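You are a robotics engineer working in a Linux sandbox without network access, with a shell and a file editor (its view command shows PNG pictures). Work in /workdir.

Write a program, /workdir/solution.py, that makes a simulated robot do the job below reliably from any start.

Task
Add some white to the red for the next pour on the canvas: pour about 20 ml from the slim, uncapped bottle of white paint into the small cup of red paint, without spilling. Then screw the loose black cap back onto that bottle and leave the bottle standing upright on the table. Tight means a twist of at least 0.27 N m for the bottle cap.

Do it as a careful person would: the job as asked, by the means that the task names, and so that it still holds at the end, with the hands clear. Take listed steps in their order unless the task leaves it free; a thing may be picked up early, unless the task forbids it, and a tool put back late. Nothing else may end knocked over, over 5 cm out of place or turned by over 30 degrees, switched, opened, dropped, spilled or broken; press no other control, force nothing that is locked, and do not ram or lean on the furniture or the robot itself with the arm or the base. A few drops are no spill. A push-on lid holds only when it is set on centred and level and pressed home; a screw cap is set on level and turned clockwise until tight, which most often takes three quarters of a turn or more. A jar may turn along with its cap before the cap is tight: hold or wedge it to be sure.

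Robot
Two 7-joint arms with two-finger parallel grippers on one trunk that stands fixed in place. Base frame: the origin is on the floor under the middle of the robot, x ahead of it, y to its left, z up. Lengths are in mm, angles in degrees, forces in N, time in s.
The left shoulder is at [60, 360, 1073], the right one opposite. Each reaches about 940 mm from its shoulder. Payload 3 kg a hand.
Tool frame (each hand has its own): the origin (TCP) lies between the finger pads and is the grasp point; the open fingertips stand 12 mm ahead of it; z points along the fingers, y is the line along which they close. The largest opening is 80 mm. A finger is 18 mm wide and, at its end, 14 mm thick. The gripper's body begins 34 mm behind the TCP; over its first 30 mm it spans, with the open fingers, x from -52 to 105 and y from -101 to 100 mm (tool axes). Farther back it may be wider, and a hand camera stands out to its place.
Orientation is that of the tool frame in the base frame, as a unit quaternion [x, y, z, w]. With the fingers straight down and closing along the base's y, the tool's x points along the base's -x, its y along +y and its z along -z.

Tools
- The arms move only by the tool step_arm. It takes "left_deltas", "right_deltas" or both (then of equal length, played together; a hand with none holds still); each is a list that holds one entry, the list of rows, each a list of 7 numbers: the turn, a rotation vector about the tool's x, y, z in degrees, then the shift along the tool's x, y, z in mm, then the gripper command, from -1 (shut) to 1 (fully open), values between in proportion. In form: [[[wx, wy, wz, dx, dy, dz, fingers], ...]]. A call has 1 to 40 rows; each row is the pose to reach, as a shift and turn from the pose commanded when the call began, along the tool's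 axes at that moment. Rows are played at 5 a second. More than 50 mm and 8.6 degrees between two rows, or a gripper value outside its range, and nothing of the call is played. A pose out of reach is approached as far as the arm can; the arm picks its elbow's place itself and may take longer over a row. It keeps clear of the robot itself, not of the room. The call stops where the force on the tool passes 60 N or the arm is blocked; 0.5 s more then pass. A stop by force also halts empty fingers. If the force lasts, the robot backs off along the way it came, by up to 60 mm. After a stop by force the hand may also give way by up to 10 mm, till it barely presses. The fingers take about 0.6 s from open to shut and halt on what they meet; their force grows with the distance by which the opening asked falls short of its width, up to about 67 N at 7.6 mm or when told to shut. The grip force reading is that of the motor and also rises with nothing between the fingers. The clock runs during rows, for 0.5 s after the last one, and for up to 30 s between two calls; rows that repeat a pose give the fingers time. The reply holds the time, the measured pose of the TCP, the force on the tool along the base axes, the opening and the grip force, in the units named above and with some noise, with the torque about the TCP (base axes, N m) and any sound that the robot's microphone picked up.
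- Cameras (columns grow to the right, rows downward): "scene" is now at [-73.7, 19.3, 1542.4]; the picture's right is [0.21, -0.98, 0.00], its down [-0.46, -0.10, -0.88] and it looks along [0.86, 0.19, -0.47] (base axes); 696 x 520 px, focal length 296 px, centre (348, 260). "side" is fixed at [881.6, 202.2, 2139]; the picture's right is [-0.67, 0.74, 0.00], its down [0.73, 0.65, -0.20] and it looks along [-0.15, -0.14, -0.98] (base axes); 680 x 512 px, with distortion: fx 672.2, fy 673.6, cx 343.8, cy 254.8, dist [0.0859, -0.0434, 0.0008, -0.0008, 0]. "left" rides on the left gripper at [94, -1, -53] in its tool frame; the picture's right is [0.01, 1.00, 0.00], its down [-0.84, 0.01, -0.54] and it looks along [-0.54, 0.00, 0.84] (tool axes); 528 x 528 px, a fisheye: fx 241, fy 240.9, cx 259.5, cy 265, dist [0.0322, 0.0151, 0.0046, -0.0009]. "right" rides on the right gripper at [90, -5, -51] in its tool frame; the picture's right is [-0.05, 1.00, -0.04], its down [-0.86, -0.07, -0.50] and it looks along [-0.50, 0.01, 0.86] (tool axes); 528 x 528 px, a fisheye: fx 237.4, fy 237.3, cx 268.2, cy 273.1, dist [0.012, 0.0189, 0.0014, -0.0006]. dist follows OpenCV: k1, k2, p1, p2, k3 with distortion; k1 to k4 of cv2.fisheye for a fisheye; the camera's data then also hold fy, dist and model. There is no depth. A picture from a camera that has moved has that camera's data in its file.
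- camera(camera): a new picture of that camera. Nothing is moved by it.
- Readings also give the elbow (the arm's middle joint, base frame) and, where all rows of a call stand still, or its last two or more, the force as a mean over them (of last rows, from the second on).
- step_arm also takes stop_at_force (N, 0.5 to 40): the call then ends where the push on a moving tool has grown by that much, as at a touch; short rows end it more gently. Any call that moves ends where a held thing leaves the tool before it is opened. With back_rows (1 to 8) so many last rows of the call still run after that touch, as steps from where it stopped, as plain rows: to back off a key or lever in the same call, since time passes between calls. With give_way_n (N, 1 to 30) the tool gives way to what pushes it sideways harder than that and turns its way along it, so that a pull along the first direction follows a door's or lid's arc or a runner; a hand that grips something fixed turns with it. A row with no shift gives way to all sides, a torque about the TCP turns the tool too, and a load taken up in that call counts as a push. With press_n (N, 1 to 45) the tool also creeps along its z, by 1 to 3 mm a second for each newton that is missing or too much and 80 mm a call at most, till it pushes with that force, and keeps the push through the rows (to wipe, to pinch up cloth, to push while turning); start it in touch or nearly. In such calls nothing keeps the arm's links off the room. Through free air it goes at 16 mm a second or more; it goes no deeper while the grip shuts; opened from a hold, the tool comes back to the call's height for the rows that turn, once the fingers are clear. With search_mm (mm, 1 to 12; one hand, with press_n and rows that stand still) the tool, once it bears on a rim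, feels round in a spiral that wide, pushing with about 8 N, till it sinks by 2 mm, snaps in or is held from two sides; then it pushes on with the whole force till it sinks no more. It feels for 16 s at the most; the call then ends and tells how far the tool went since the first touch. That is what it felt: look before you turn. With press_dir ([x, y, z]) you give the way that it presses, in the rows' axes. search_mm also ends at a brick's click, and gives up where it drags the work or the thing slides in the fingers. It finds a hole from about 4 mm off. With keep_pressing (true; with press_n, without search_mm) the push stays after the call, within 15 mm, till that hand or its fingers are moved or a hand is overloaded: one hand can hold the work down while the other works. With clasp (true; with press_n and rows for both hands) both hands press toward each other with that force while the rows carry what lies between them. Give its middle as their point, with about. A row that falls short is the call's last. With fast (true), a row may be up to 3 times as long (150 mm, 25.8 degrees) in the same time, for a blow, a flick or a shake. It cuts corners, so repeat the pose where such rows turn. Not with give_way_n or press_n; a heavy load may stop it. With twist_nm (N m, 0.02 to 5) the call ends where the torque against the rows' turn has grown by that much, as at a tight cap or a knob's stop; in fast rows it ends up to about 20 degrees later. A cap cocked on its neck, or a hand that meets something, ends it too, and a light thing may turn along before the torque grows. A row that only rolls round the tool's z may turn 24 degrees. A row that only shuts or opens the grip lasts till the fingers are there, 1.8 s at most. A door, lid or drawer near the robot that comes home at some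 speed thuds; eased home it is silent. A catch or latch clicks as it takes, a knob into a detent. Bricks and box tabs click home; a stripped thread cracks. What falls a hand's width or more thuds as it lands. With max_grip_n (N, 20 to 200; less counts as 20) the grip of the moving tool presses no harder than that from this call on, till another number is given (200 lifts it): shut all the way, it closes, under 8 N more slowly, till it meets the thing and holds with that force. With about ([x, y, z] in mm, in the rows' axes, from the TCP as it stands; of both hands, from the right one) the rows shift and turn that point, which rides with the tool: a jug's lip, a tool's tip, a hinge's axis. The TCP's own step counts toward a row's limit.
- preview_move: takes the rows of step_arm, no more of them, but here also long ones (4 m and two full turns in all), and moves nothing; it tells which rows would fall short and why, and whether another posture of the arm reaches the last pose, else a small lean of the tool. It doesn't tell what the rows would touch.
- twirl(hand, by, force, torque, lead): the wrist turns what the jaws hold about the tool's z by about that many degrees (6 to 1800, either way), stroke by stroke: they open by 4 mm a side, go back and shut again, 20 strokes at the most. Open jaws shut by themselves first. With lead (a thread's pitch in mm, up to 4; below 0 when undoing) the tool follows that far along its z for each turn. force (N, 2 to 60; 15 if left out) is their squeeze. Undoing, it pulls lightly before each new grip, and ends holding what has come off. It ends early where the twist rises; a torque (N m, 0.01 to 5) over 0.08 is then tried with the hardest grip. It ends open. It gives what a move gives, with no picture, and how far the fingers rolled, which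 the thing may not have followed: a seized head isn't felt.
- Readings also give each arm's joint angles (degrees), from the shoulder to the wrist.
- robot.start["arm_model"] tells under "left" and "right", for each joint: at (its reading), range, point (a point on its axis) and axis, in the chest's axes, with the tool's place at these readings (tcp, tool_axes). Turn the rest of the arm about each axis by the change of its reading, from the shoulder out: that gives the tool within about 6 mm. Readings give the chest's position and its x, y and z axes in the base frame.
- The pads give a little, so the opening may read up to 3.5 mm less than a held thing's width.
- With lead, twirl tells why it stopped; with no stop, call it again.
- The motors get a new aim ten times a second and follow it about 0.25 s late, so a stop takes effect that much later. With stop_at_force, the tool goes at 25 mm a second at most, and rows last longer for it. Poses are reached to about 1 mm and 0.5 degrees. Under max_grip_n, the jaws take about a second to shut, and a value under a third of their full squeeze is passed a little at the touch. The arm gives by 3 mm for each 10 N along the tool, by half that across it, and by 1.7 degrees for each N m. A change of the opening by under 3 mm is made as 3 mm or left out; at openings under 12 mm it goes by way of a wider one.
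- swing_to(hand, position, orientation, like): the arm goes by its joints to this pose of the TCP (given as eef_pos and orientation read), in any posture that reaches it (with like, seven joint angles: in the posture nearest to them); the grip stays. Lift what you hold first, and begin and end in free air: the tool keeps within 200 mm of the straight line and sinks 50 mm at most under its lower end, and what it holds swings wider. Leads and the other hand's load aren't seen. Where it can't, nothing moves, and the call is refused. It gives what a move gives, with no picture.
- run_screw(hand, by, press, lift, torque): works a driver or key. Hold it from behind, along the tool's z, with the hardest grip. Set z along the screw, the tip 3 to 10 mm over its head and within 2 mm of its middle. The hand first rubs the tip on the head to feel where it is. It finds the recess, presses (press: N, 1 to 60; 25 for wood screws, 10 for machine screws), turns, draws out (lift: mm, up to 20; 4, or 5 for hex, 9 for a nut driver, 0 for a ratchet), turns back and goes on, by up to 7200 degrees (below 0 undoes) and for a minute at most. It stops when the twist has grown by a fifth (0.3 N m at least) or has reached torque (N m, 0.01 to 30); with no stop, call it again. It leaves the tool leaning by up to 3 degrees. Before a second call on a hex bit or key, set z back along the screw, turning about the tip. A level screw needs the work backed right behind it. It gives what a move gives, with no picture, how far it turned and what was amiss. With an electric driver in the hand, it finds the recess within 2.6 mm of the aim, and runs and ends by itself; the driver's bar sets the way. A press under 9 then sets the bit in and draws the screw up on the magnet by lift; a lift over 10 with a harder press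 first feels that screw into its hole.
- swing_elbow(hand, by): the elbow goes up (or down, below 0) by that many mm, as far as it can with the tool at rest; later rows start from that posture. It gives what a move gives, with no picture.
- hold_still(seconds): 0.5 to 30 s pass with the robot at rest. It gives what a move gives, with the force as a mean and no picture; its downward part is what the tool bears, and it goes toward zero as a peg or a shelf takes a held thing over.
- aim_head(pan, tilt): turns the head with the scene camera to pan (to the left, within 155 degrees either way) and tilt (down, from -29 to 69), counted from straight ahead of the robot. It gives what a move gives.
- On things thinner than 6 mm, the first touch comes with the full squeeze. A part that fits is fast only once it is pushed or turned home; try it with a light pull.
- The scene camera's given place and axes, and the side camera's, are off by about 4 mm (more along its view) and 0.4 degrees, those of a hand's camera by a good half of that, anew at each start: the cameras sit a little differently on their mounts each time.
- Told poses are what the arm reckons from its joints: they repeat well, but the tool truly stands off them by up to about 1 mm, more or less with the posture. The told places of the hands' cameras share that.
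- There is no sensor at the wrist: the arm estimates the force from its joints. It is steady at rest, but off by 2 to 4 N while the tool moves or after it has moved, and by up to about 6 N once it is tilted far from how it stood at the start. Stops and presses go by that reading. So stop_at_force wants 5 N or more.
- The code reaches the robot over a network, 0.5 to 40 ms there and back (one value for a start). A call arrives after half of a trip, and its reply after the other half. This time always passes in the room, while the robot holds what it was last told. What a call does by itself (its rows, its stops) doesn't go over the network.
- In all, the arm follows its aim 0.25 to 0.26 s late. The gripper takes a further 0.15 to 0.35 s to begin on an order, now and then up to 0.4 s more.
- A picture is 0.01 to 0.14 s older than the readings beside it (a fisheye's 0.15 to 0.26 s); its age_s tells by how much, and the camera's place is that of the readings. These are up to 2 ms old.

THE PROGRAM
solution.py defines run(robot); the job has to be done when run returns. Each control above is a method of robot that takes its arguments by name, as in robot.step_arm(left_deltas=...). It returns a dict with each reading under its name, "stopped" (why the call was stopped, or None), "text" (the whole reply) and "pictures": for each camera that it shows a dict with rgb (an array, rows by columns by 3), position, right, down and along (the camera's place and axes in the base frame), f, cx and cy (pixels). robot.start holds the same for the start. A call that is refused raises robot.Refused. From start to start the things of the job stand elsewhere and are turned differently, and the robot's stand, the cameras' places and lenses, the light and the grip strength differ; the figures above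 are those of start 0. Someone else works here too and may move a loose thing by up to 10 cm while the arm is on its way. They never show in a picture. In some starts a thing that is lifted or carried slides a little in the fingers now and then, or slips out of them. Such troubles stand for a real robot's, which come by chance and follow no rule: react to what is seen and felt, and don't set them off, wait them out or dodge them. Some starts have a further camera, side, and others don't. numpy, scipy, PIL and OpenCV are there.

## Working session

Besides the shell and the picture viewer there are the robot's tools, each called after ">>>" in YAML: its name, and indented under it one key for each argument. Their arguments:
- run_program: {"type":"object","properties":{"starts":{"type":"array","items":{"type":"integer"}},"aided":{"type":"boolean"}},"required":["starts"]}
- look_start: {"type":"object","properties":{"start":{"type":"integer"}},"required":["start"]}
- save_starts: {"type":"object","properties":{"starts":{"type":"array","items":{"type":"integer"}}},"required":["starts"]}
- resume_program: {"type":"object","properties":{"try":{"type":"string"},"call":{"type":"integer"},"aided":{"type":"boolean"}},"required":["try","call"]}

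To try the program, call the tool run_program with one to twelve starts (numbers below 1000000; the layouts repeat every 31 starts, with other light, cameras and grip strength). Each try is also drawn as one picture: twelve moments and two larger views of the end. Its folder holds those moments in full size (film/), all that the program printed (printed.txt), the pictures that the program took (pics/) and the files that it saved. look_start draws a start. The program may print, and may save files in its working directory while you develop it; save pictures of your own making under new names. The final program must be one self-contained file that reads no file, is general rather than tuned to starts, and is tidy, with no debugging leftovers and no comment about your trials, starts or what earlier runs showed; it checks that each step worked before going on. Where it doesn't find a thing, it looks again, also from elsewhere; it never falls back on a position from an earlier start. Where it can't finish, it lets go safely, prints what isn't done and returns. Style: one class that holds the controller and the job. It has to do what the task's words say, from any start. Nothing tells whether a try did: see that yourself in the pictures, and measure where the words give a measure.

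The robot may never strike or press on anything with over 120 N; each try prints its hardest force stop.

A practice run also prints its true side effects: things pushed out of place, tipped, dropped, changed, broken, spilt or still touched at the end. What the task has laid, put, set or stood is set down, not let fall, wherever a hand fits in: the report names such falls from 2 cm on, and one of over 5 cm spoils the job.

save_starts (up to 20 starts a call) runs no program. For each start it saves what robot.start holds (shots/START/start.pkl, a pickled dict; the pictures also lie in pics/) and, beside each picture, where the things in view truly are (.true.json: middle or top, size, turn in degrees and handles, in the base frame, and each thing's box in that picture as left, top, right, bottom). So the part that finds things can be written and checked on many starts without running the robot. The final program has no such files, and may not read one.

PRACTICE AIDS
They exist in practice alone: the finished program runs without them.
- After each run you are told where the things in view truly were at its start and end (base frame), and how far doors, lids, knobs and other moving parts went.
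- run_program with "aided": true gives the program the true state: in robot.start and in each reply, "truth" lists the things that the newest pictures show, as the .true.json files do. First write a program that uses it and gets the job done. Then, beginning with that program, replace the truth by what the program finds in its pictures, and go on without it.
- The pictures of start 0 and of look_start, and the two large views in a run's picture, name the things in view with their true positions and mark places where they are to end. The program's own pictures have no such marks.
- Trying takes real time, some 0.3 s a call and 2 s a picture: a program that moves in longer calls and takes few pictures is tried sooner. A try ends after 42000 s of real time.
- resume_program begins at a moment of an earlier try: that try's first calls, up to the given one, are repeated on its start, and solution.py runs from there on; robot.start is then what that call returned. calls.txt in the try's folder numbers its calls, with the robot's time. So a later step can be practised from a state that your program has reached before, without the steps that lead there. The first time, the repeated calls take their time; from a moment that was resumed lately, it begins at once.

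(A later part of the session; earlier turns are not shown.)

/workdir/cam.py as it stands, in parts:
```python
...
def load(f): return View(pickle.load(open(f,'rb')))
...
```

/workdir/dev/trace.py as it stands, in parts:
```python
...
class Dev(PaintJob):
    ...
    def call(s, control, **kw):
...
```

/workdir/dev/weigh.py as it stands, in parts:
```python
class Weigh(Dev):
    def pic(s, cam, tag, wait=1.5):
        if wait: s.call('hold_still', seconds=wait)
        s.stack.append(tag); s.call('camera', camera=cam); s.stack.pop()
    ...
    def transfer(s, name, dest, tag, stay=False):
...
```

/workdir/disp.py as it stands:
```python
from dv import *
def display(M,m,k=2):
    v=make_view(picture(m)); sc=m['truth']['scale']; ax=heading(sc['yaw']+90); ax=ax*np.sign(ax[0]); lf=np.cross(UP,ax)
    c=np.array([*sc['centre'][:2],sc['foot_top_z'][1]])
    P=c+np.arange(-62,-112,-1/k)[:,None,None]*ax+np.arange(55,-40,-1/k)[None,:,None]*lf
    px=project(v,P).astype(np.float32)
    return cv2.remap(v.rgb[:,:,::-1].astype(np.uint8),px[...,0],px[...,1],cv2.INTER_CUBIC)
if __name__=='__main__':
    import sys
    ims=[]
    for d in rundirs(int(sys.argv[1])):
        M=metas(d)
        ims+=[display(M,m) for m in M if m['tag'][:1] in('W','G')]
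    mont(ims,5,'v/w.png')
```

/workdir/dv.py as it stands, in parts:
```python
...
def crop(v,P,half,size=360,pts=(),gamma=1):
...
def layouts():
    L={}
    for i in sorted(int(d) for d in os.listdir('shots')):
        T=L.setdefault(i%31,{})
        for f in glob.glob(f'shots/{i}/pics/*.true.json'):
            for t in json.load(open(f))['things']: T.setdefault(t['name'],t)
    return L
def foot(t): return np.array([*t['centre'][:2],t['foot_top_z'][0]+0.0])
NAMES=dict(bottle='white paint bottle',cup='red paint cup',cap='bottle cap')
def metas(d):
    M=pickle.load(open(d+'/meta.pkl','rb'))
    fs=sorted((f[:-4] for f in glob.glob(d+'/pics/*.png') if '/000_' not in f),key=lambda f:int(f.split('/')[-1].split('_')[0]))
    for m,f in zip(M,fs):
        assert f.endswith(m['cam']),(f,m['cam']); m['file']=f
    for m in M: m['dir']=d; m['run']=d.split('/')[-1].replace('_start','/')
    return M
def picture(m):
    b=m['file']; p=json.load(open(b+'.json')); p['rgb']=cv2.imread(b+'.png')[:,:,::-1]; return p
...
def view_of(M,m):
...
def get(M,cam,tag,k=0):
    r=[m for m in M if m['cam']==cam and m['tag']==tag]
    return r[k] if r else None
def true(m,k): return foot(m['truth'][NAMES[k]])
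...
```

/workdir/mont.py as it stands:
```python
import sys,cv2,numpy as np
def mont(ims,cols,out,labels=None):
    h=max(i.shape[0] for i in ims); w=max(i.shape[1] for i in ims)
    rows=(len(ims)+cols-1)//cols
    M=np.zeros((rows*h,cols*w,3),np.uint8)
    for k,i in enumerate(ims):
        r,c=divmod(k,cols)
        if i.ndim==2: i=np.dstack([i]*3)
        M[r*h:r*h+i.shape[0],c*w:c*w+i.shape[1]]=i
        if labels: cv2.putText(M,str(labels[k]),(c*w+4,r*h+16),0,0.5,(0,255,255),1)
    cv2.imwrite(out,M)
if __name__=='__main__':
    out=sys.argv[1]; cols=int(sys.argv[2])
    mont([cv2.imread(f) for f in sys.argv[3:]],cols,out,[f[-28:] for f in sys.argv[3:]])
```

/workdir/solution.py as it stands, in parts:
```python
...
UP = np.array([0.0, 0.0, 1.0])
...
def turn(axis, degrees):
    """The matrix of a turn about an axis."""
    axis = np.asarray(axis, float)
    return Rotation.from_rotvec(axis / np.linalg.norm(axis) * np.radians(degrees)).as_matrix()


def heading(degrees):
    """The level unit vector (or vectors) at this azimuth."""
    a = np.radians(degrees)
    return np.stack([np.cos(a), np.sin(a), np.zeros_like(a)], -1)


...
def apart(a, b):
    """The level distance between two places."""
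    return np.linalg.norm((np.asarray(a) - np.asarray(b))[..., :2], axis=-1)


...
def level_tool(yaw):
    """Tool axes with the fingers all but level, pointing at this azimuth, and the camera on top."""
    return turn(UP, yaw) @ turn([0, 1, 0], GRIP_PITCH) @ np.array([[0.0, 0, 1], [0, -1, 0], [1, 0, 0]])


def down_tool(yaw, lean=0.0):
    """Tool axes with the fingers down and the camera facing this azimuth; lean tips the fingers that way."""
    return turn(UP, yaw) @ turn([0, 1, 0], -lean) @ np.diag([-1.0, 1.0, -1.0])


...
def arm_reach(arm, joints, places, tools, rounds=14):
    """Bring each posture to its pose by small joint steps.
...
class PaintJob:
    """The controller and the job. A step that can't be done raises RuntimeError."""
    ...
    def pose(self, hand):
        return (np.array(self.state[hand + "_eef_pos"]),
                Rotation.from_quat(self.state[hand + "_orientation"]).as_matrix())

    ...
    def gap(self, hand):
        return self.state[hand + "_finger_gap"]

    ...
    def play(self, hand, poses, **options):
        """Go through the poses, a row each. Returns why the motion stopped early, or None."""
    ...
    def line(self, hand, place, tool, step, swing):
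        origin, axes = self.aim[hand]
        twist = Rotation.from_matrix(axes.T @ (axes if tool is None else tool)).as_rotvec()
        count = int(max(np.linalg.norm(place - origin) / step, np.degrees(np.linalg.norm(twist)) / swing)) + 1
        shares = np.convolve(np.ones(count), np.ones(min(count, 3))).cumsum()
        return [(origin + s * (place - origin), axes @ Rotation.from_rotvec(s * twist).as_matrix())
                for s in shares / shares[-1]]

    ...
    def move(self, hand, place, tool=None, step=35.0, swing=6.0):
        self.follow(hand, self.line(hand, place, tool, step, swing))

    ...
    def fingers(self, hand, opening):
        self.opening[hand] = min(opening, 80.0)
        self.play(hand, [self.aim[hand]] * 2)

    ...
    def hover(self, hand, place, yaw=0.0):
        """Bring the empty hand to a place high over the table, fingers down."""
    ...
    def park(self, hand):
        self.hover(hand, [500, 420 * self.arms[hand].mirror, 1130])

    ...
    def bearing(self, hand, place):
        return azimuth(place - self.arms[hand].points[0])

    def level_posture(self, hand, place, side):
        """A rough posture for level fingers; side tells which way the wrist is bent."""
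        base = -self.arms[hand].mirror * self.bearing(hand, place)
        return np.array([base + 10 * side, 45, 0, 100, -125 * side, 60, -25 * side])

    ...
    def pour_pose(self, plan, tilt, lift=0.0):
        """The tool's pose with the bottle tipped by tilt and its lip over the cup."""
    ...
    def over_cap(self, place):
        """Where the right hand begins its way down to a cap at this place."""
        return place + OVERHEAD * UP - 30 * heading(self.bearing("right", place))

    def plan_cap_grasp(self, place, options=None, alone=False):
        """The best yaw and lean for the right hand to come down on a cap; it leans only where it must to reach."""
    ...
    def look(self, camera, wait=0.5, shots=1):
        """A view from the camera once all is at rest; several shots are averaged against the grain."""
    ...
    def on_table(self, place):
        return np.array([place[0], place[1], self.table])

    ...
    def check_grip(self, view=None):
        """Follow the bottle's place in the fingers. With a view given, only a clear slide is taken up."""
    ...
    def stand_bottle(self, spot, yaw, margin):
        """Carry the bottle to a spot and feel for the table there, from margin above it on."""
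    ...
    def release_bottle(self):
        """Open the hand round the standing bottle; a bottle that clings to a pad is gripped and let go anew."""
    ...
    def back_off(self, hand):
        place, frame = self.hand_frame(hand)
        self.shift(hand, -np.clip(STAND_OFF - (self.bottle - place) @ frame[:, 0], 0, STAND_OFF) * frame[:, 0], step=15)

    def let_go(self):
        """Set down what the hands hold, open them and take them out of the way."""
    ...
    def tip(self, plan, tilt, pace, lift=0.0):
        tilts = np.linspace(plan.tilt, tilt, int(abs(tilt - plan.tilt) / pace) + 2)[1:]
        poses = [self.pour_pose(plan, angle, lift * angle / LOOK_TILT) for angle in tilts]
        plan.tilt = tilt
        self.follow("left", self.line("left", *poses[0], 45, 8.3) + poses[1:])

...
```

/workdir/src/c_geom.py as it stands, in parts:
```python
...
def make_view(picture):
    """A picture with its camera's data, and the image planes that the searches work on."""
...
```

View /workdir/v/e1.png

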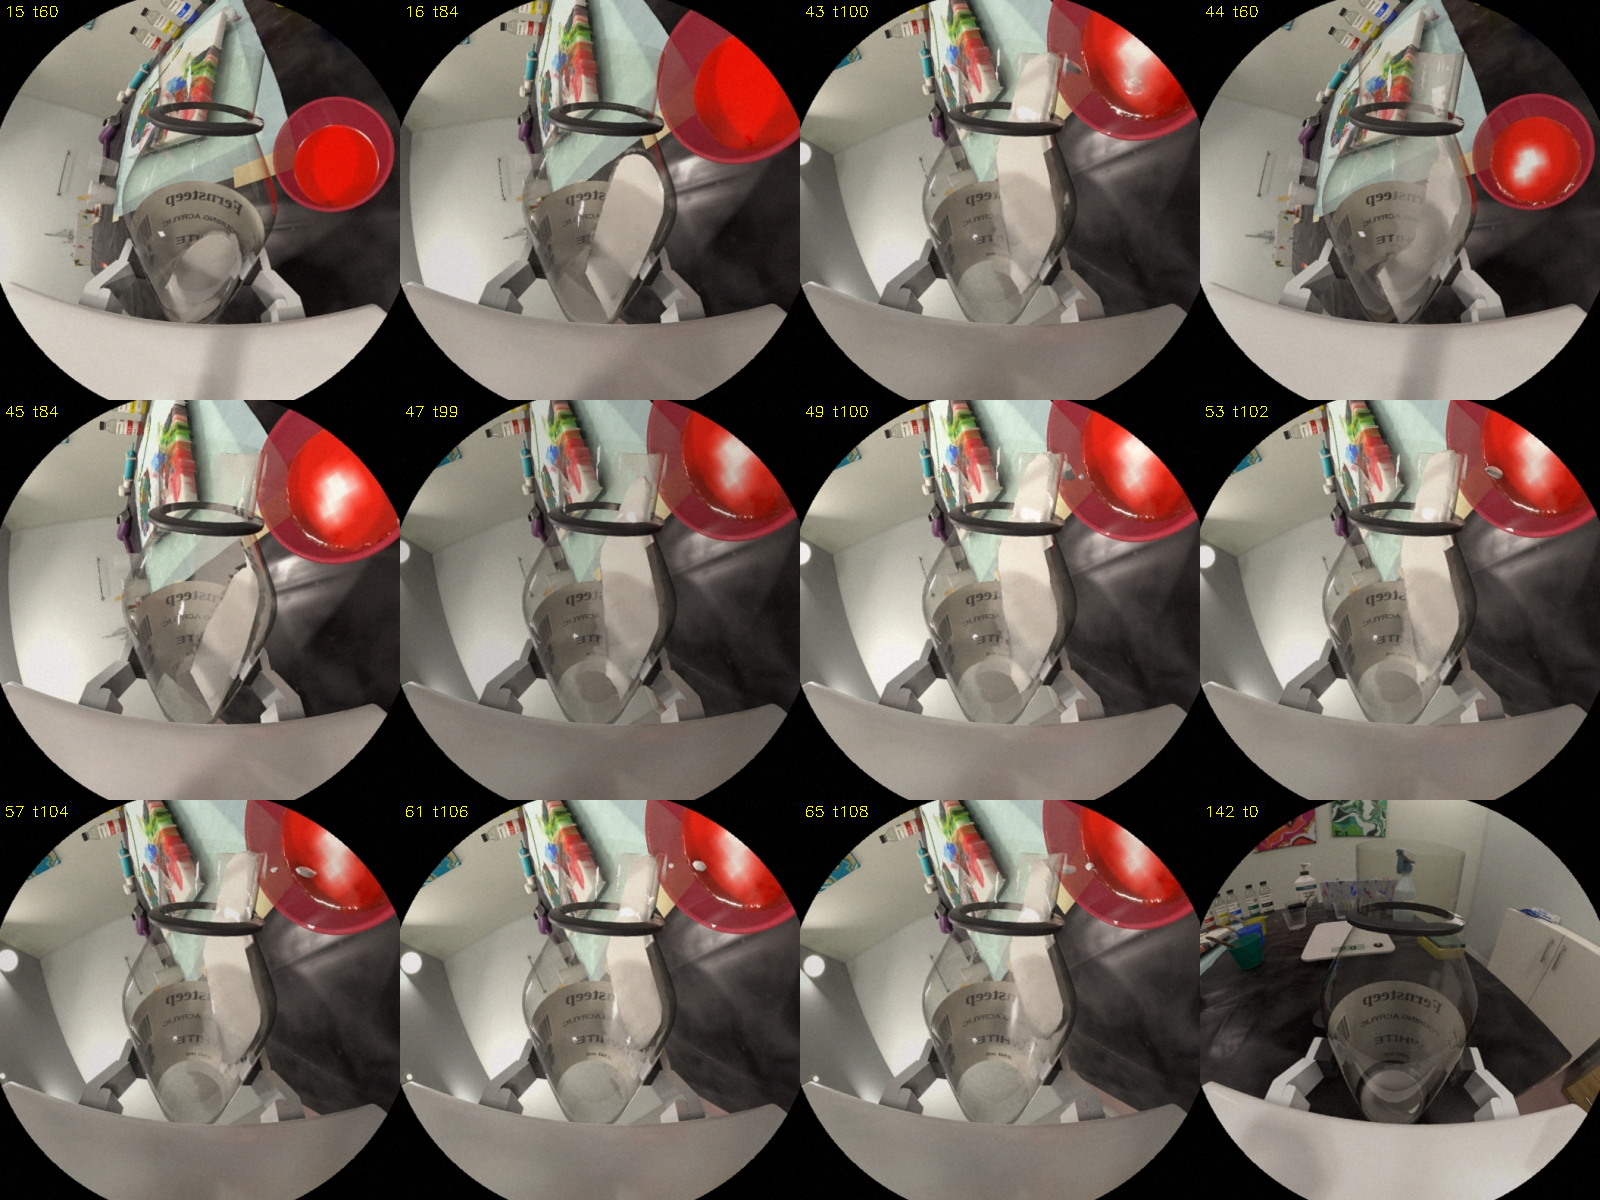

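```bash
cd /workdir && python - <<'E'
import pickle,numpy as np
st=pickle.load(open('shots/7/start.pkl','rb'))
M=pickle.load(open('runs/025_start7/meta.pkl','rb')); mp=pickle.load(open('runs/025_start7/map.pkl','rb'))
j=M[29]['job']; print(j, mp[6], mp[7])
open('dev/x5.py','w').write('''
from numpy import array, float32
ARM=%r
class X(Weigh):
    def go(s):
        s.table=790.1; s.camera_offsets=%r; s.colour_casts=%r
        s.cup=np.array([901.6,112.9,790.1]); s.bottle=np.array([715.3,-232.1,790.1])
        if s.gap('left')<70:
            s.holder='left'; s.lifted=True; s.grip_yaw=-12.0; s.wrist_side=1; s.mouth=np.array([1,0,92.7]); s.opening['left']=40; s.gauged=True
            s.pic('left','a',0.5); s.pic('left','b',3)
            plan=SimpleNamespace(yaw=16.68,way=-45.32,tilt=60,lift=0)
            s.move('left',*s.pour_pose(plan,60),step=5,swing=1); s.pic('left','c',1)
            s.tip(plan,0,6); s.pic('left','d',0.5); s.check_grip(); s.stand_bottle(s.bottle,s.grip_yaw,22); s.release_bottle(); s.pic('left','e',1)
            s.back_off('left'); s.let_go()
        s.park('right'); s.hover('left',(800,160,1000),-15); s.pic('left','cup',1); s.hover('left',(830,150,930),-15); s.pic('left','cup',1); s.hover('left',(800,160,1050),-15); s.park('left')
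        h='right'; s.hover(h,(680,-200,1080)); s.look(h)
        sc=s.T['scale']; ax=heading(sc['yaw']+90); ax=ax*np.sign(ax[0])
        spot=np.array([*sc['centre'][:2],sc['foot_top_z'][1]])-45*ax; print(spot)
        s.transfer('bottle',spot,'Wbottle',True)
def run(robot):
    if 'arm_model' not in robot.start: robot.start['arm_model']=ARM; print('no arm model')
    j=X(robot)
    try: j.go()
    except Exception: traceback.print_exc(limit=-3)
'''%(st['arm_model'],mp[6],mp[7]))
print([t for t in M[-1]['truth'].values() if t['name']=='scale'])
E
cat src/*.py dev/trace.py dev/weigh.py dev/x5.py > solution.py; python -c "import solution"; cat wg.py
```

```text
{'table': np.float64(790.1298092878683), 'bottle': array([ 715.31458755, -232.0953804 ,  790.12980929]), 'cup': array([901.60616613, 112.86879821, 790.12980929]), 'cap': array([ 809.        , -182.        ,  790.12980929]), 'holder': 'left', 'wrist_side': 1, 'grip_yaw': np.float64(-12.010139772740082), 'mouth': array([ 1.5,  0. , 92.8]), 'lean': np.float64(0.0), 'lifted': True, 'first_levels': array([33.9, 34. , 34.3]), 'poured': 0.0, 'cap_on': False} {'left': array([-3.16688671,  1.14236504,  0.04064541]), 'right': array([ 0.32651278,  0.05731363, -1.22008943])} {'left': array([1.0847213 , 0.98357475, 0.9317469 ], dtype=float32), 'right': array([1.0925416 , 0.95558876, 0.94836444], dtype=float32), 'scene': array([1.0732034, 0.9250346, 0.9993523], dtype=float32)}
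[{'name': 'scale', 'centre': [1056.0, -207.0, 802.0], 'size': [170.0, 220.0, 18.0], 'yaw': -89.0, 'tilt': 0, 'foot_top_z': [793.0, 811.0]}]
from disp import *
import sys
ims=[];lab=[]
for d in rundirs(int(sys.argv[1])):
    M=metas(d)
    for m in M:
        if m['tag'][:1]=='W': ims.append(display(M,m,1.4)); lab.append(M[0]['run'][4:]+m['tag'][1])
mont(ims,8,'v/w.png',lab)
```

```bash
cd /workdir && cat > t1.py <<'E'
from dv import *
st=pickle.load(open('shots/7/start.pkl','rb'))
j=PaintJob(SimpleNamespace(start=st))
L=layouts(); print(L[27]['scale'],L[7]['scale'])
import dv
dv.STRAIGHT_ELBOW=10
for off in (45,55,65,75):
    p=np.array([1056.-off,-207,811+80]); R=turn(UP,j.bearing('right',p)-15)@level_tool(0)
    for up in (0,65):
        q,s=arm_reach(j.arms['right'],j.level_posture('right',p,1)[None],(p+up*UP)[None],R[None],60); print(off,up,q,s)
E
python t1.py; tail -32 solution.py | cut -c1-150 | head -8
```

```text
        sc = s.T['scale']; ax = heading(sc['yaw'] + 90); ax = ax * np.sign(ax[0])
        spot = np.array([*sc['centre'][:2], sc['foot_top_z'][1]]) - 45 * ax
        s.transfer('bottle', spot, 'Wbottle', True); s.transfer('bottle', np.array([780, -345, s.table]), ''); s.transfer('cup', spot, 'Wcup')
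        s.park(h); s.pic(h, '', 0)
def run(robot):
    j = Weigh(robot)
    try: j.go()
    except Exception: traceback.print_exc(limit=-2); _log(traceback.format_exc())Traceback (most recent call last):
  File "/workdir/t1.py", line 4, in <module>
    L=layouts(); print(L[27]['scale'],L[7]['scale'])
                       ~~~~~^^^^^^^^^
KeyError: 'scale'
```

```bash
cd /workdir && sed -i '/^L=layouts/d' t1.py && python t1.py; tail -5 solution.py | cut -c1-150
```

```text
45 0 [[  -1.11   92.69   47.4    20.   -163.76   23.58  -59.54]] [-99.]
45 65 [[  -2.68   90.83   59.25   20.   -163.88   22.    -72.22]] [-99.]
55 0 [[  -0.71   92.42   46.27   20.   -164.     23.47  -59.09]] [-99.]
55 65 [[  -2.36   90.41   57.86   20.   -164.     21.82  -71.69]] [-99.]
65 0 [[  -0.22   92.05   44.59   20.   -164.     23.32  -58.32]] [-99.]
65 65 [[  -6.03   88.13   58.67   27.65 -164.     24.86  -69.15]] [-99.]
75 0 [[  -2.05   89.26   44.09   26.19 -164.     25.97  -56.99]] [-99.]
75 65 [[  -2.73   85.31   45.95   26.02 -158.92   23.4   -65.15]] [5.08]
def run(robot):
    if 'arm_model' not in robot.start: robot.start['arm_model']=ARM; print('no arm model')
    j=X(robot)
    try: j.go()
    except Exception: traceback.print_exc(limit=-3)
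```

```bash
cd /workdir && sed -i 's/-45\*ax; print(spot)/-72*ax+[0,-35,0]; print(spot)/' dev/x5.py && cat src/*.py dev/trace.py dev/weigh.py dev/x5.py > solution.py; python -c "import solution"; grep -c "72\*ax" solution.py
```

```text
1
```

>>> resume_program:
  try: "025_start7"
  call: 89
  aided: true

```text
start 7: the program ran to its end; ended at 198 s after 76 calls; force stops 0; side effects: none; picture: runs/026_start7/film.png
truly, at the start (base frame, mm): white paint bottle middle [716.0, -233.0, 870.0], turned 72.0 degrees; red paint cup middle [903.0, 112.0, 819.0], turned -150.0 degrees
truly, at the end (base frame, mm): white paint bottle middle [983.0, -241.0, 889.0], turned 71.0 degrees; red paint cup middle [903.0, 112.0, 819.0], turned -150.0 degrees; scale tare button middle [971.0, -263.0, 812.0], slid to -0.0 (shut 0.0, open 2.0); bottle cap middle [806.0, -182.0, 801.0], turned -98.0 degrees; scale middle [1056.0, -207.0, 802.0], turned -89.0 degrees; sponge middle [981.0, -392.0, 809.0]; green-tipped stir stick middle [989.0, 15.0, 841.0], turned 161.0 degrees; green paint cup middle [1012.0, 7.0, 819.0], turned -40.0 degrees; spray bottle trigger middle [1172.0, -346.0, 960.0], turned to -0.0 degrees (shut 0.0, open 20.0); orange pot lid middle [1214.0, -285.0, 835.0], turned to -0.0 degrees (shut 0.0, open 130.0); water spray bottle middle [1194.0, -365.0, 898.0], turned -42.0 degrees; orange-lidded pot middle [1215.0, -286.0, 813.0], turned -99.0 degrees; blue paint cup middle [1116.0, 48.0, 819.0], turned -139.0 degrees; blue-tipped stir stick middle [1106.0, 67.0, 839.0], turned 117.0 degrees; clear mixing cup middle [1229.0, -47.0, 819.0], turned -142.0 degrees; clear mixing cup middle [1282.0, -195.0, 819.0], turned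 -84.0 degrees
truly, parts that move: scale tare button slides from 0 (shut) to 2 (open) mm: -0 at the start, -0 to 0.2 on the way, -0 at the end; spray bottle trigger turns from 0 (shut) to 20 (open) degrees: -0 at the start, -0 to -0 on the way, -0 at the end; orange pot lid turns from 0 (shut) to 130 (open) degrees: -0 at the start, -0 to -0 on the way, -0 at the end
[ 984.01096595 -243.25657326  811.        ]
```

>>> run_program:
  starts: [7]
  aided: true

```text
start 7: the program ran to its end; ended at 46 s after 29 calls; force stops 0; side effects: none; picture: runs/027_start7/film.png
truly, at the start (base frame, mm): white paint bottle middle [716.0, -233.0, 870.0], turned 72.0 degrees; red paint cup middle [903.0, 112.0, 819.0], turned -150.0 degrees
truly, at the end (base frame, mm): white paint bottle middle [981.0, -243.0, 889.0], turned 70.0 degrees; red paint cup middle [903.0, 112.0, 819.0], turned -150.0 degrees; scale tare button middle [971.0, -263.0, 812.0], slid to -0.0 (shut 0.0, open 2.0); bottle cap middle [806.0, -182.0, 801.0], turned -98.0 degrees; scale middle [1056.0, -207.0, 802.0], turned -89.0 degrees; sponge middle [981.0, -392.0, 809.0]; green-tipped stir stick middle [989.0, 15.0, 841.0], turned 161.0 degrees; green paint cup middle [1012.0, 7.0, 819.0], turned -40.0 degrees; spray bottle trigger middle [1172.0, -346.0, 960.0], turned to -0.0 degrees (shut 0.0, open 20.0); orange pot lid middle [1214.0, -285.0, 835.0], turned to -0.0 degrees (shut 0.0, open 130.0); water spray bottle middle [1194.0, -365.0, 898.0], turned -42.0 degrees; orange-lidded pot middle [1215.0, -286.0, 813.0], turned -99.0 degrees; blue paint cup middle [1116.0, 48.0, 819.0], turned -139.0 degrees; blue-tipped stir stick middle [1106.0, 67.0,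 839.0], turned 117.0 degrees; clear mixing cup middle [1229.0, -47.0, 819.0], turned -142.0 degrees; clear mixing cup middle [1282.0, -195.0, 819.0], turned -84.0 degrees
truly, parts that move: scale tare button slides from 0 (shut) to 2 (open) mm: -0 at the start, -0 to -0 on the way, -0 at the end; spray bottle trigger turns from 0 (shut) to 20 (open) degrees: -0 at the start, -0 to -0 on the way, -0 at the end; orange pot lid turns from 0 (shut) to 130 (open) degrees: -0 at the start, -0 to -0 on the way, -0 at the end
[ 984.01096595 -243.25657326  811.        ]
```

```bash
cd /workdir && cat > t1.py <<'E'
from disp import *
import dv
ims=[];lab=[]
M0=metas('/workdir/runs/025_start7'); view_of(M0,M0[20])
def vw(m):
    return make_view(picture(m))
A=metas('/workdir/runs/027_start7'); B=metas('/workdir/runs/026_start7')
def add(m,l,P,half): ims.append(crop(vw(m),P,half,size=400)); lab.append(l)
c=true(M0[20],'cup')+35*UP
add(M0[20],'before',c,90); add(get(A,'left','cup',1),'before',c,90); add(M0[20],'before',true(M0[20],'bottle')+50*UP,130); ims.append(cv2.resize(display(A,get(A,'right','Wbottle'),1.4),(400,200)));lab.append('before')
add(get(B,'left','c'),'after',c,90); add(get(B,'left','cup',1),'after',c,90); add(get(B,'left','c'),'after',true(M0[20],'bottle')+50*UP,130); ims.append(cv2.resize(display(B,get(B,'right','Wbottle'),1.4),(400,200)));lab.append('after')
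for M in (A,B):
    m=get(M,'right','Wbottle'); add(m,'',true(m,'bottle')+30*UP,70)
m=get(B,'left','e'); add(m,'e',true(m,'bottle')+50*UP,110)
m=M0[31]; add(m,'e025',true(m,'bottle')+50*UP,110)
mont(ims,4,'v/e1.png',lab)
E
python t1.py
```

```text
(no output)
```

View /workdir/v/e1.png

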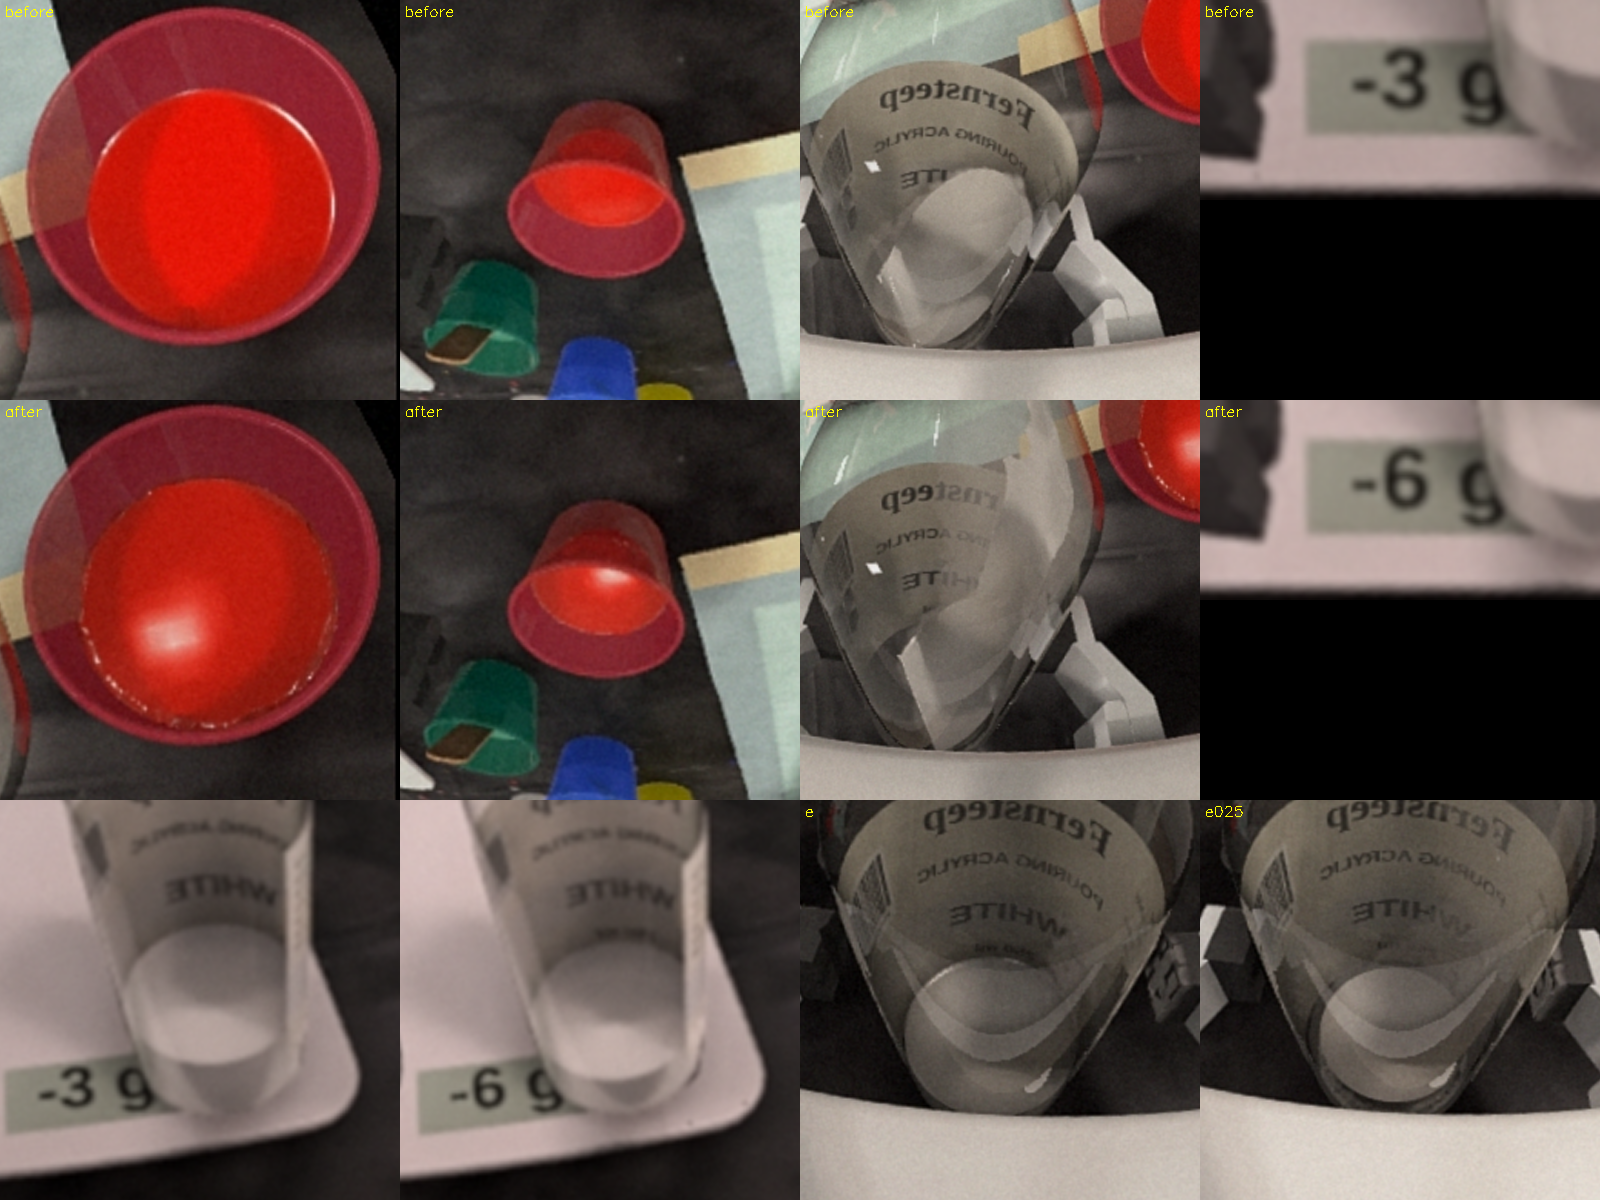

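```bash
cd /workdir && cat > t1.py <<'E'
from dv import *
ims=[];lab=[]
M=metas('/workdir/runs/025_start7')
for k,m in enumerate(M):
    if k>=30 and m['cam']=='left' and (m['tag']!='gauge_paint' or k==33):
        v=make_view(picture(m)); b=true(m,'bottle'); d=np.linalg.norm(v.place-b-40*UP)
        ims.append(crop(v,b+40*UP,9500/d,size=330,gamma=0.7)); lab.append('%d %s %.0fs'%(k+1,m['tag'],m['st']['time_s']))
mont(ims[:15],5,'v/e1.png',lab)
E
python t1.py
```

```text
(no output)
```

View /workdir/v/e1.png

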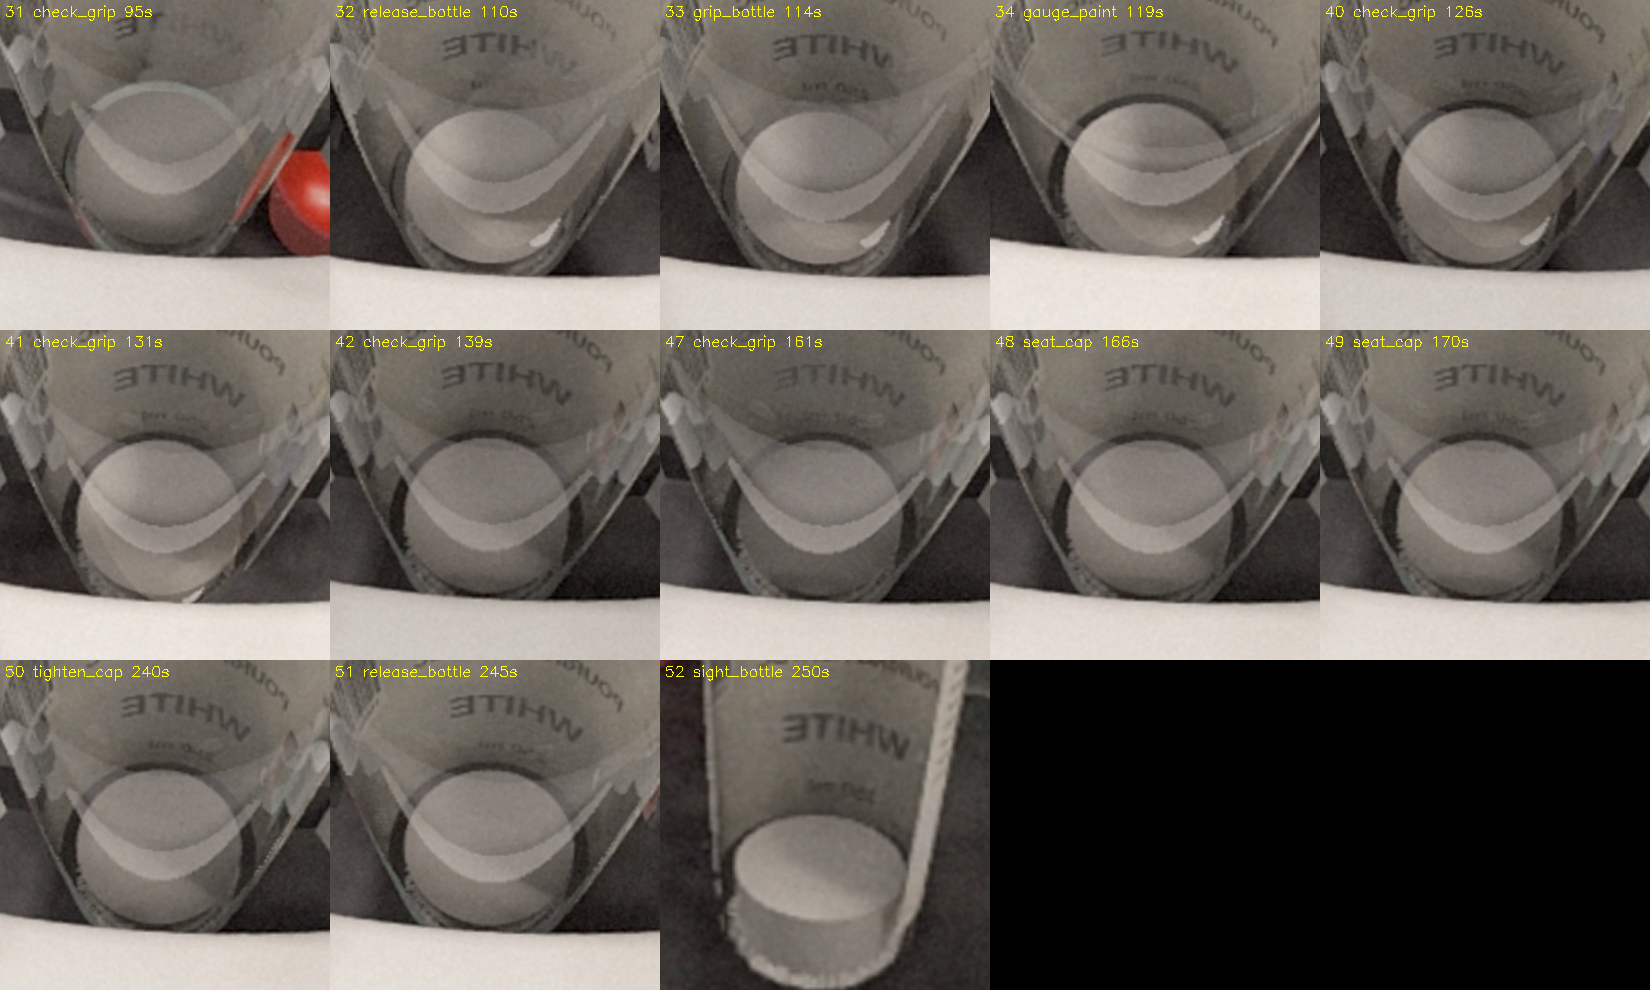

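```bash
cd /workdir && for s in 337 368 399; do echo == $s; W=150 ./lg 25 $s | grep -v "Trace\|File\|\^\^\|^ \|^$" | sed 's/cup\[.*//' | tail -14; done; echo; W=170 ./lg 25 11 | sed -n '/> take_cap/,/> seat_cap/p' | sed 's/bottle\[[^]]*\] t[0-9]* //; s/cup\[[^]]*\] t0 //' | head -50
```

```text
== 337
121 119.3 pic 38 r1024 left [770.9 -70.4 854.7] 79.60 bottle[772, -70, 872] t0 
122 119.3 pic 39 r1025 left [770.9 -70.4 854.7] 79.60 bottle[772, -70, 872] t0 
122 119.3   = match_wires ([770.8 -70.4 948 0] 0.24)
122 119.3   = paint_level (23.42 0.65)
122 119.3 GAUGE 20.79 22.02 [35 34.2 34.2]
125 122 pic 40 r1031 left [770.9 -70.4 854.7] 51.50 bottle[772, -70, 872] t0 
125 122   = match_wires ([-0.5 0.2 92.5 -0.5] 0.69)
128 125.9 pic 41 r1049 left [770.9 -69.7 934.5] 51.30 bottle[772, -69, 906] t0 
128 125.9   = match_wires ([-11.5 -0.9 63.1 -1.5] 0.35)
128 125.9   = match_wires ([-10.5 0.9 94 4] 0.28)
128 125.9   = match_wires ([0.5 0.2 92.1 -2.5] 0.32)
128 125.9   = match_wires ([14.2 1.4 92.8 11.5] 0.36)
128 125.9   = match_wires ([-8 0.9 59.6 -10] 0.38)
RuntimeError: the bottle has slid in the fingers
== 368
119 118.2 pic 38 r1057 left [777.2 -67.3 853.9] 79.90 bottle[778, -66, 872] t0 
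120 118.2 pic 39 r1058 left [777.2 -67.3 853.9] 79.90 bottle[778, -66, 872] t0 
120 118.2   = match_wires ([777.4 -67 947.4 0] 0.29)
120 118.2   = paint_level (23.48 0.69)
120 118.2 GAUGE 20.46 22.91 [35.1 34.6 34.7]
123 120.7 pic 40 r1064 left [777.2 -67.3 853.9] 52.10 bottle[778, -66, 872] t0 
123 120.7   = match_wires ([-0.5 -0.2 92.5 -1.5] 0.68)
126 124.6 pic 41 r1081 left [776.5 -66.4 933.8] 51.80 bottle[779, -65, 909] t1 
126 124.6   = match_wires ([0 0.4 57 1] 0.44)
126 124.6   = match_wires ([-0.8 -0.5 58 2] 0.43)
126 124.6   = match_wires ([-2.5 -0.8 56.8 -5] 0.48)
126 124.6   = match_wires ([-0.8 -0.5 58 2] 0.43)
126 124.6   = match_wires ([-3.8 0.2 58.7 -4.5] 0.37)
RuntimeError: the bottle has slid in the fingers
== 399
124 117.6 pic 41 r1024 left [779.1 -67.2 853.9] 79.60 bottle[779, -67, 872] t0 
124 117.6   = match_wires ([778.5 -67.7 947.4 0] 0.23)
124 117.6   = paint_level (19.92 0.76)
124 117.6 GAUGE 20.79 23.65 [32.2 31.4 31.4]
127 120 pic 42 r1036 left [779.1 -67.7 854.6] 52.50 bottle[780, -67, 873] t4 
127 120   = match_wires ([0 0.2 96.8 3.5] 0.42)
127 120   = match_wires ([1 -0.7 93.4 0] 0.41)
127 120   = match_wires ([16 -1.2 91.3 -3.5] 0.35)
127 120   = match_wires ([13.5 0 92.6 9.5] 0.42)
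127 120   = match_wires ([7.2 0.9 96.1 -6] 0.33)
127 120 ! grip_bottle RuntimeError('the bottle has slid in the fingers')
127 120 ! regrip RuntimeError('the bottle has slid in the fingers')
127 120 ! pour RuntimeError('the bottle has slid in the fingers')
RuntimeError: the bottle has slid in the fingers

134 128.2 > take_cap
134 128.2 > find_cap
137 132.4 pic 44 r1018 right [706.2 -207 1044.4] 80 cap[765, -193, 803] t0
138 132.4 pic 45 r1019 right [706.2 -207 1044.4] 80 cap[765, -193, 803] t0
139 132.4 pic 46 r1020 right [706.2 -207 1044.4] 80 cap[765, -193, 803] t0
139 132.4   = find_disc ([765 -193 810.5] 0.62)
139 132.4   = plan_cap_grasp {merit=17.62 yaw=88.33 lean=0}
143 139.3 pic 47 r1032 right [765 -192.4 915.8] 80 cap[765, -193, 803] t0
143 139.3   = find_disc ([765 -193 810.5] 0.64)
143 139.3 > feel_table [765 -193 795.1] <a>
147 143.6 > touch_down right 31.40
148 147.1      step_arm ["stopped in row 15 (right hand): FORCE [765 -193.2 806.7] [-0.2 0.5 1.9] 56.10
148 147.1   = touch_down True
148 147.1   = feel_table True
153 153.2      step_arm ['heard: thud', 'stopped in row 9 (right hand): the held thing left the tool; the commanded pose is now the measured one'] [764.5 -193.4 915] [0 0
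154 154.7   = take_cap False
154 154.7 > take_cap
155 156.4 > find_cap
158 160.3 pic 48 r1066 right [707 -206.7 1044.5] 80 cap[748, -254, 803] t180
159 160.3 pic 49 r1067 right [707 -206.7 1044.5] 80 cap[748, -254, 803] t180
160 160.3 pic 50 r1067 right [707 -206.7 1044.5] 80 cap[748, -254, 803] t180
160 160.3   = find_disc ([747 -254 810.5] 0.33)
163 162.1 pic 51 r1071 right [711.1 -201.6 1045.3] 80 cap[748, -254, 803] t180
164 162.1 pic 52 r1071 right [711.1 -201.6 1045.3] 80 cap[748, -254, 803] t180
165 162.1 pic 53 r1072 right [711.1 -201.6 1045.3] 80 cap[748, -254, 803] t180
165 162.1   = find_disc ([748 -253 810.5] 0.33)
165 162.1   = plan_cap_grasp {merit=25 yaw=53.85 lean=0}
169 167.1 pic 54 r1080 right [748.1 -253.1 915.3] 80 cap[748, -254, 803] t180
169 167.1   = find_disc ([749 -254 810.5] 0.31)
169 167.1 > feel_table [749 -254 795.1] <a>
170 169.2 > touch_down right 31.40
171 172.6      step_arm ["stopped in row 14 (right hand): FORCE [749.1 -254 806.8] [0 0.2 1.2] 56.10
171 172.6   = touch_down True
171 172.6   = feel_table True
175 178.9   = take_cap True
175 178.9 > seat_cap
```

```bash
cd /workdir && W=150 ./lg 25 399 | sed -n '/> stand_bottle/,/> gauge_paint/p' | sed 's/cup\[.*//'; W=150 ./lg 25 399 "pic 1[89] " | sed 's/cup\[.*//'; cat > t1.py <<'E'
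from dv import *
M=metas('/workdir/runs/025_start399')
mont([cv2.imread(M[k-1]['file']+'.png') for k in (18,41,42)],3,'v/e1.png',[18,41,42])
for k in (18,41,42): print(M[k-1]['st']['left_force'],M[k-1]['st']['left_finger_force'],M[k-1]['truth'][NAMES['bottle']])
E
python t1.py
```

```text
95 91.7 > stand_bottle [778.6 -67.8 794.9] 31.29 22
97 95.5 > touch_down left 30
98 99      step_arm ["stopped in row 15 (left hand): FORCE [778.7 -67.4 855] [-0.4 2.6 1.8] 50.40
98 99   = touch_down True
98 99 > regrip
98 99 > release_bottle
104 104.8 pic 34 r993 left [778.7 -67.4 855] 66.60 bottle[779, -67, 872] t0 
104 104.8   = match_wires ([-0.5 0 91.8 -0.5] 0.71)
105 106   = release_bottle left
106 106.7 > grip_bottle left
108 107.7 pic 35 r997 left [778.7 -67.4 854] 79.60 bottle[779, -67, 872] t0 
108 107.7   = match_wires ([-0.5 -0.2 92.8 -0.5] 0.70)
112 110.7 > gauge_paint [778.3 -68.2 946.7]
49 50 pic 18 r53 left [778.4 -67.2 853.9] 51.20 bottle[779, -67, 872] t0 
52 53.8 pic 19 r59 left [778.5 -67.4 933.5] 51.20 bottle[779, -67, 951] t0 
[-1.5, 2.1, 0.9] 40.1 {'name': 'white paint bottle', 'centre': [779.0, -67.0, 872.0], 'size': [54.0, 54.0, 153.0], 'yaw': 60.0, 'tilt': 0, 'foot_top_z': [795.0, 948.0]}
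[-0.2, 1.0, 1.1] 0.0 {'name': 'white paint bottle', 'centre': [779.0, -67.0, 872.0], 'size': [54.0, 54.0, 153.0], 'yaw': 51.0, 'tilt': 0, 'foot_top_z': [795.0, 948.0]}
[-0.2, 2.1, 2.5] 40.2 {'name': 'white paint bottle', 'centre': [780.0, -67.0, 873.0], 'size': [54.0, 54.0, 153.0], 'yaw': 52.0, 'tilt': 4, 'foot_top_z': [794.0, 952.0]}
```

View /workdir/v/e1.png

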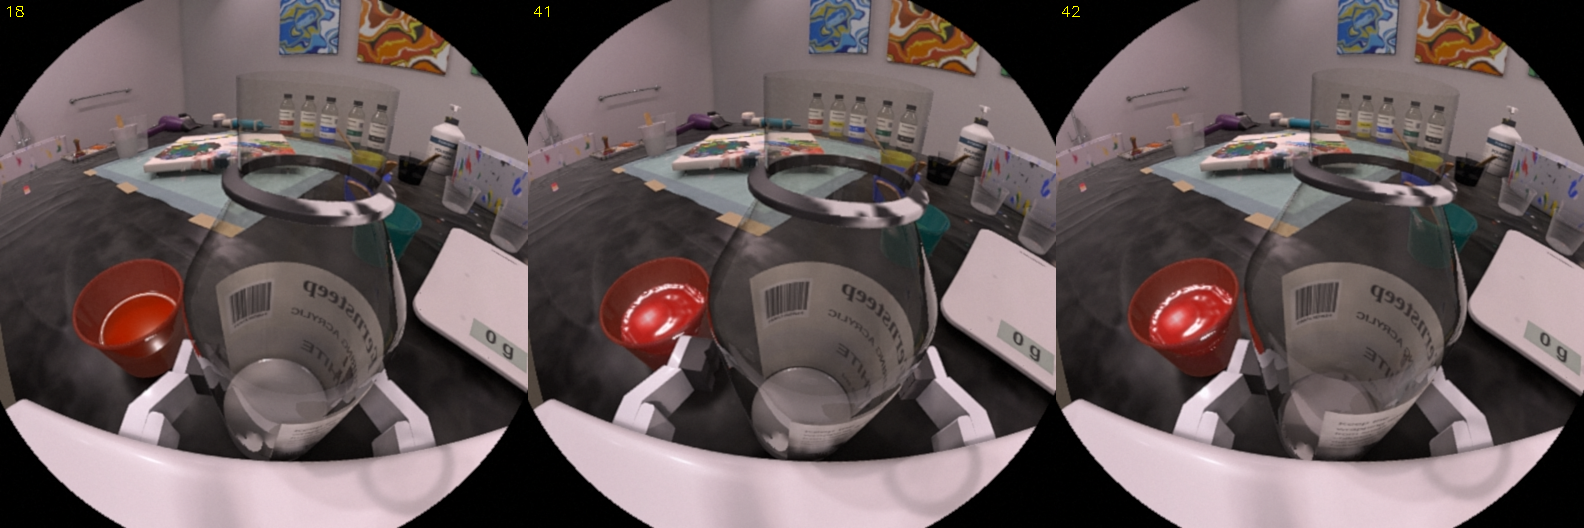

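```bash
cd /workdir && cp -r src src_025 && cat > dev/x6.py <<'E'

class X(Dev):
    def go(s):
        h='right'; rng=np.random.default_rng(int(abs(s.pose(h)[0][0])*10))
        s.park('left'); s.hover(h,(660,-40,1080)); s.look(h); s.hover(h,(680,-200,1050),10); s.look(h)
        T=lambda n: s.T[NAMES[n]]
        s.table=T('bottle')['foot_top_z'][0]; s.bottle=s.on_table(T('bottle')['centre']); s.cup=s.on_table(T('cup')['centre']); s.covered_spots=np.zeros((1,3))
        home=None
        for k in range(7):
            c=T('cap'); s.cap=s.on_table(c['centre']); print(c['tilt'],end=' ')
            if c['centre'][2]<s.table: break
            home=s.cap if home is None else home
            area=s.cap+rng.normal(0,35,3)*[1,1,0]
            bearing, shoulder = s.bearing(h, area), s.on_table(s.arms[h].points[0])
            s.hover(h, shoulder + min(apart(area, shoulder) - 60, 670) * heading(bearing) + 250 * UP, bearing)
            s.stack.append('far'); s.look(h,shots=3); s.stack.pop()
            plan=s.plan_cap_grasp(s.cap)
            if plan.merit<0: break
            tool=down_tool(plan.yaw,plan.lean)
            s.move(h,s.over_cap(s.cap),tool); s.move(h,s.cap+120*UP); s.stack.append('near'); s.look(h,shots=2); s.stack.pop()
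            s.move(h,s.cap+50*UP); s.stack.append('close'); s.look(h,shots=2); s.stack.pop()
            s.opening[h]=56; s.move(h,s.cap+17*UP,step=20); s.fingers(h,0)
            s.play(h,s.line(h,home+80*UP,down_tool(plan.yaw,plan.lean-rng.uniform(10,35)),30,8))
            s.opening[h]=80; s.play(h,s.line(h,home+120*UP,None,8,8)); s.call('hold_still',seconds=2)
            s.move(h,s.over_cap(home),tool); s.look(h)
def run(robot):
    j=X(robot)
    try: j.go()
    except Exception as e: print(repr(e)[:60])
E
cat src/*.py dev/trace.py dev/x6.py > solution.py; python - <<'E'
from dv import *
L=layouts()
for k in sorted(L):
    if NAMES['cap'] in L[k]:
        c=foot(L[k][NAMES['cap']]); b=foot(L[k][NAMES['bottle']]); print(k,c[:2],int(apart(b,c)),int(apart(c,[60,-360,0])),end=' | ')
E
```

```text
0 [ 799. -122.] 352 776 | 1 [ 755. -220.] 149 708 | 2 [ 745. -256.] 301 692 | 3 [ 788. -240.] 75 737 | 5 [ 767. -137.] 324 741 | 6 [ 789. -117.] 300 768 | 7 [ 806. -182.] 103 766 | 8 [ 811. -190.] 153 770 | 9 [ 752. -156.] 125 721 | 10 [ 769. -160.] 105 736 | 11 [ 765. -193.] 250 724 | 13 [ 770. -233.] 117 721 | 14 [ 826. -101.] 198 808 | 15 [ 752. -261.] 164 699 | 16 [ 768. -226.] 74 720 | 17 [ 787. -158.] 246 754 | 18 [ 758. -187.] 70 719 | 19 [ 731. -261.] 78 678 | 20 [ 856. -118.] 230 831 | 21 [772. -77.] 93 766 | 22 [ 780. -131.] 225 755 | 23 [ 819. -139.] 209 790 | 24 [ 776. -196.] 92 734 | 25 [ 833. -131.] 166 806 | 26 [ 817. -281.] 276 761 | 27 [ 786. -261.] 195 732 | 28 [ 830. -172.] 204 792 | 29 [ 839. -141.] 213 809 | 30 [ 797. -187.] 81 757 | 
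```

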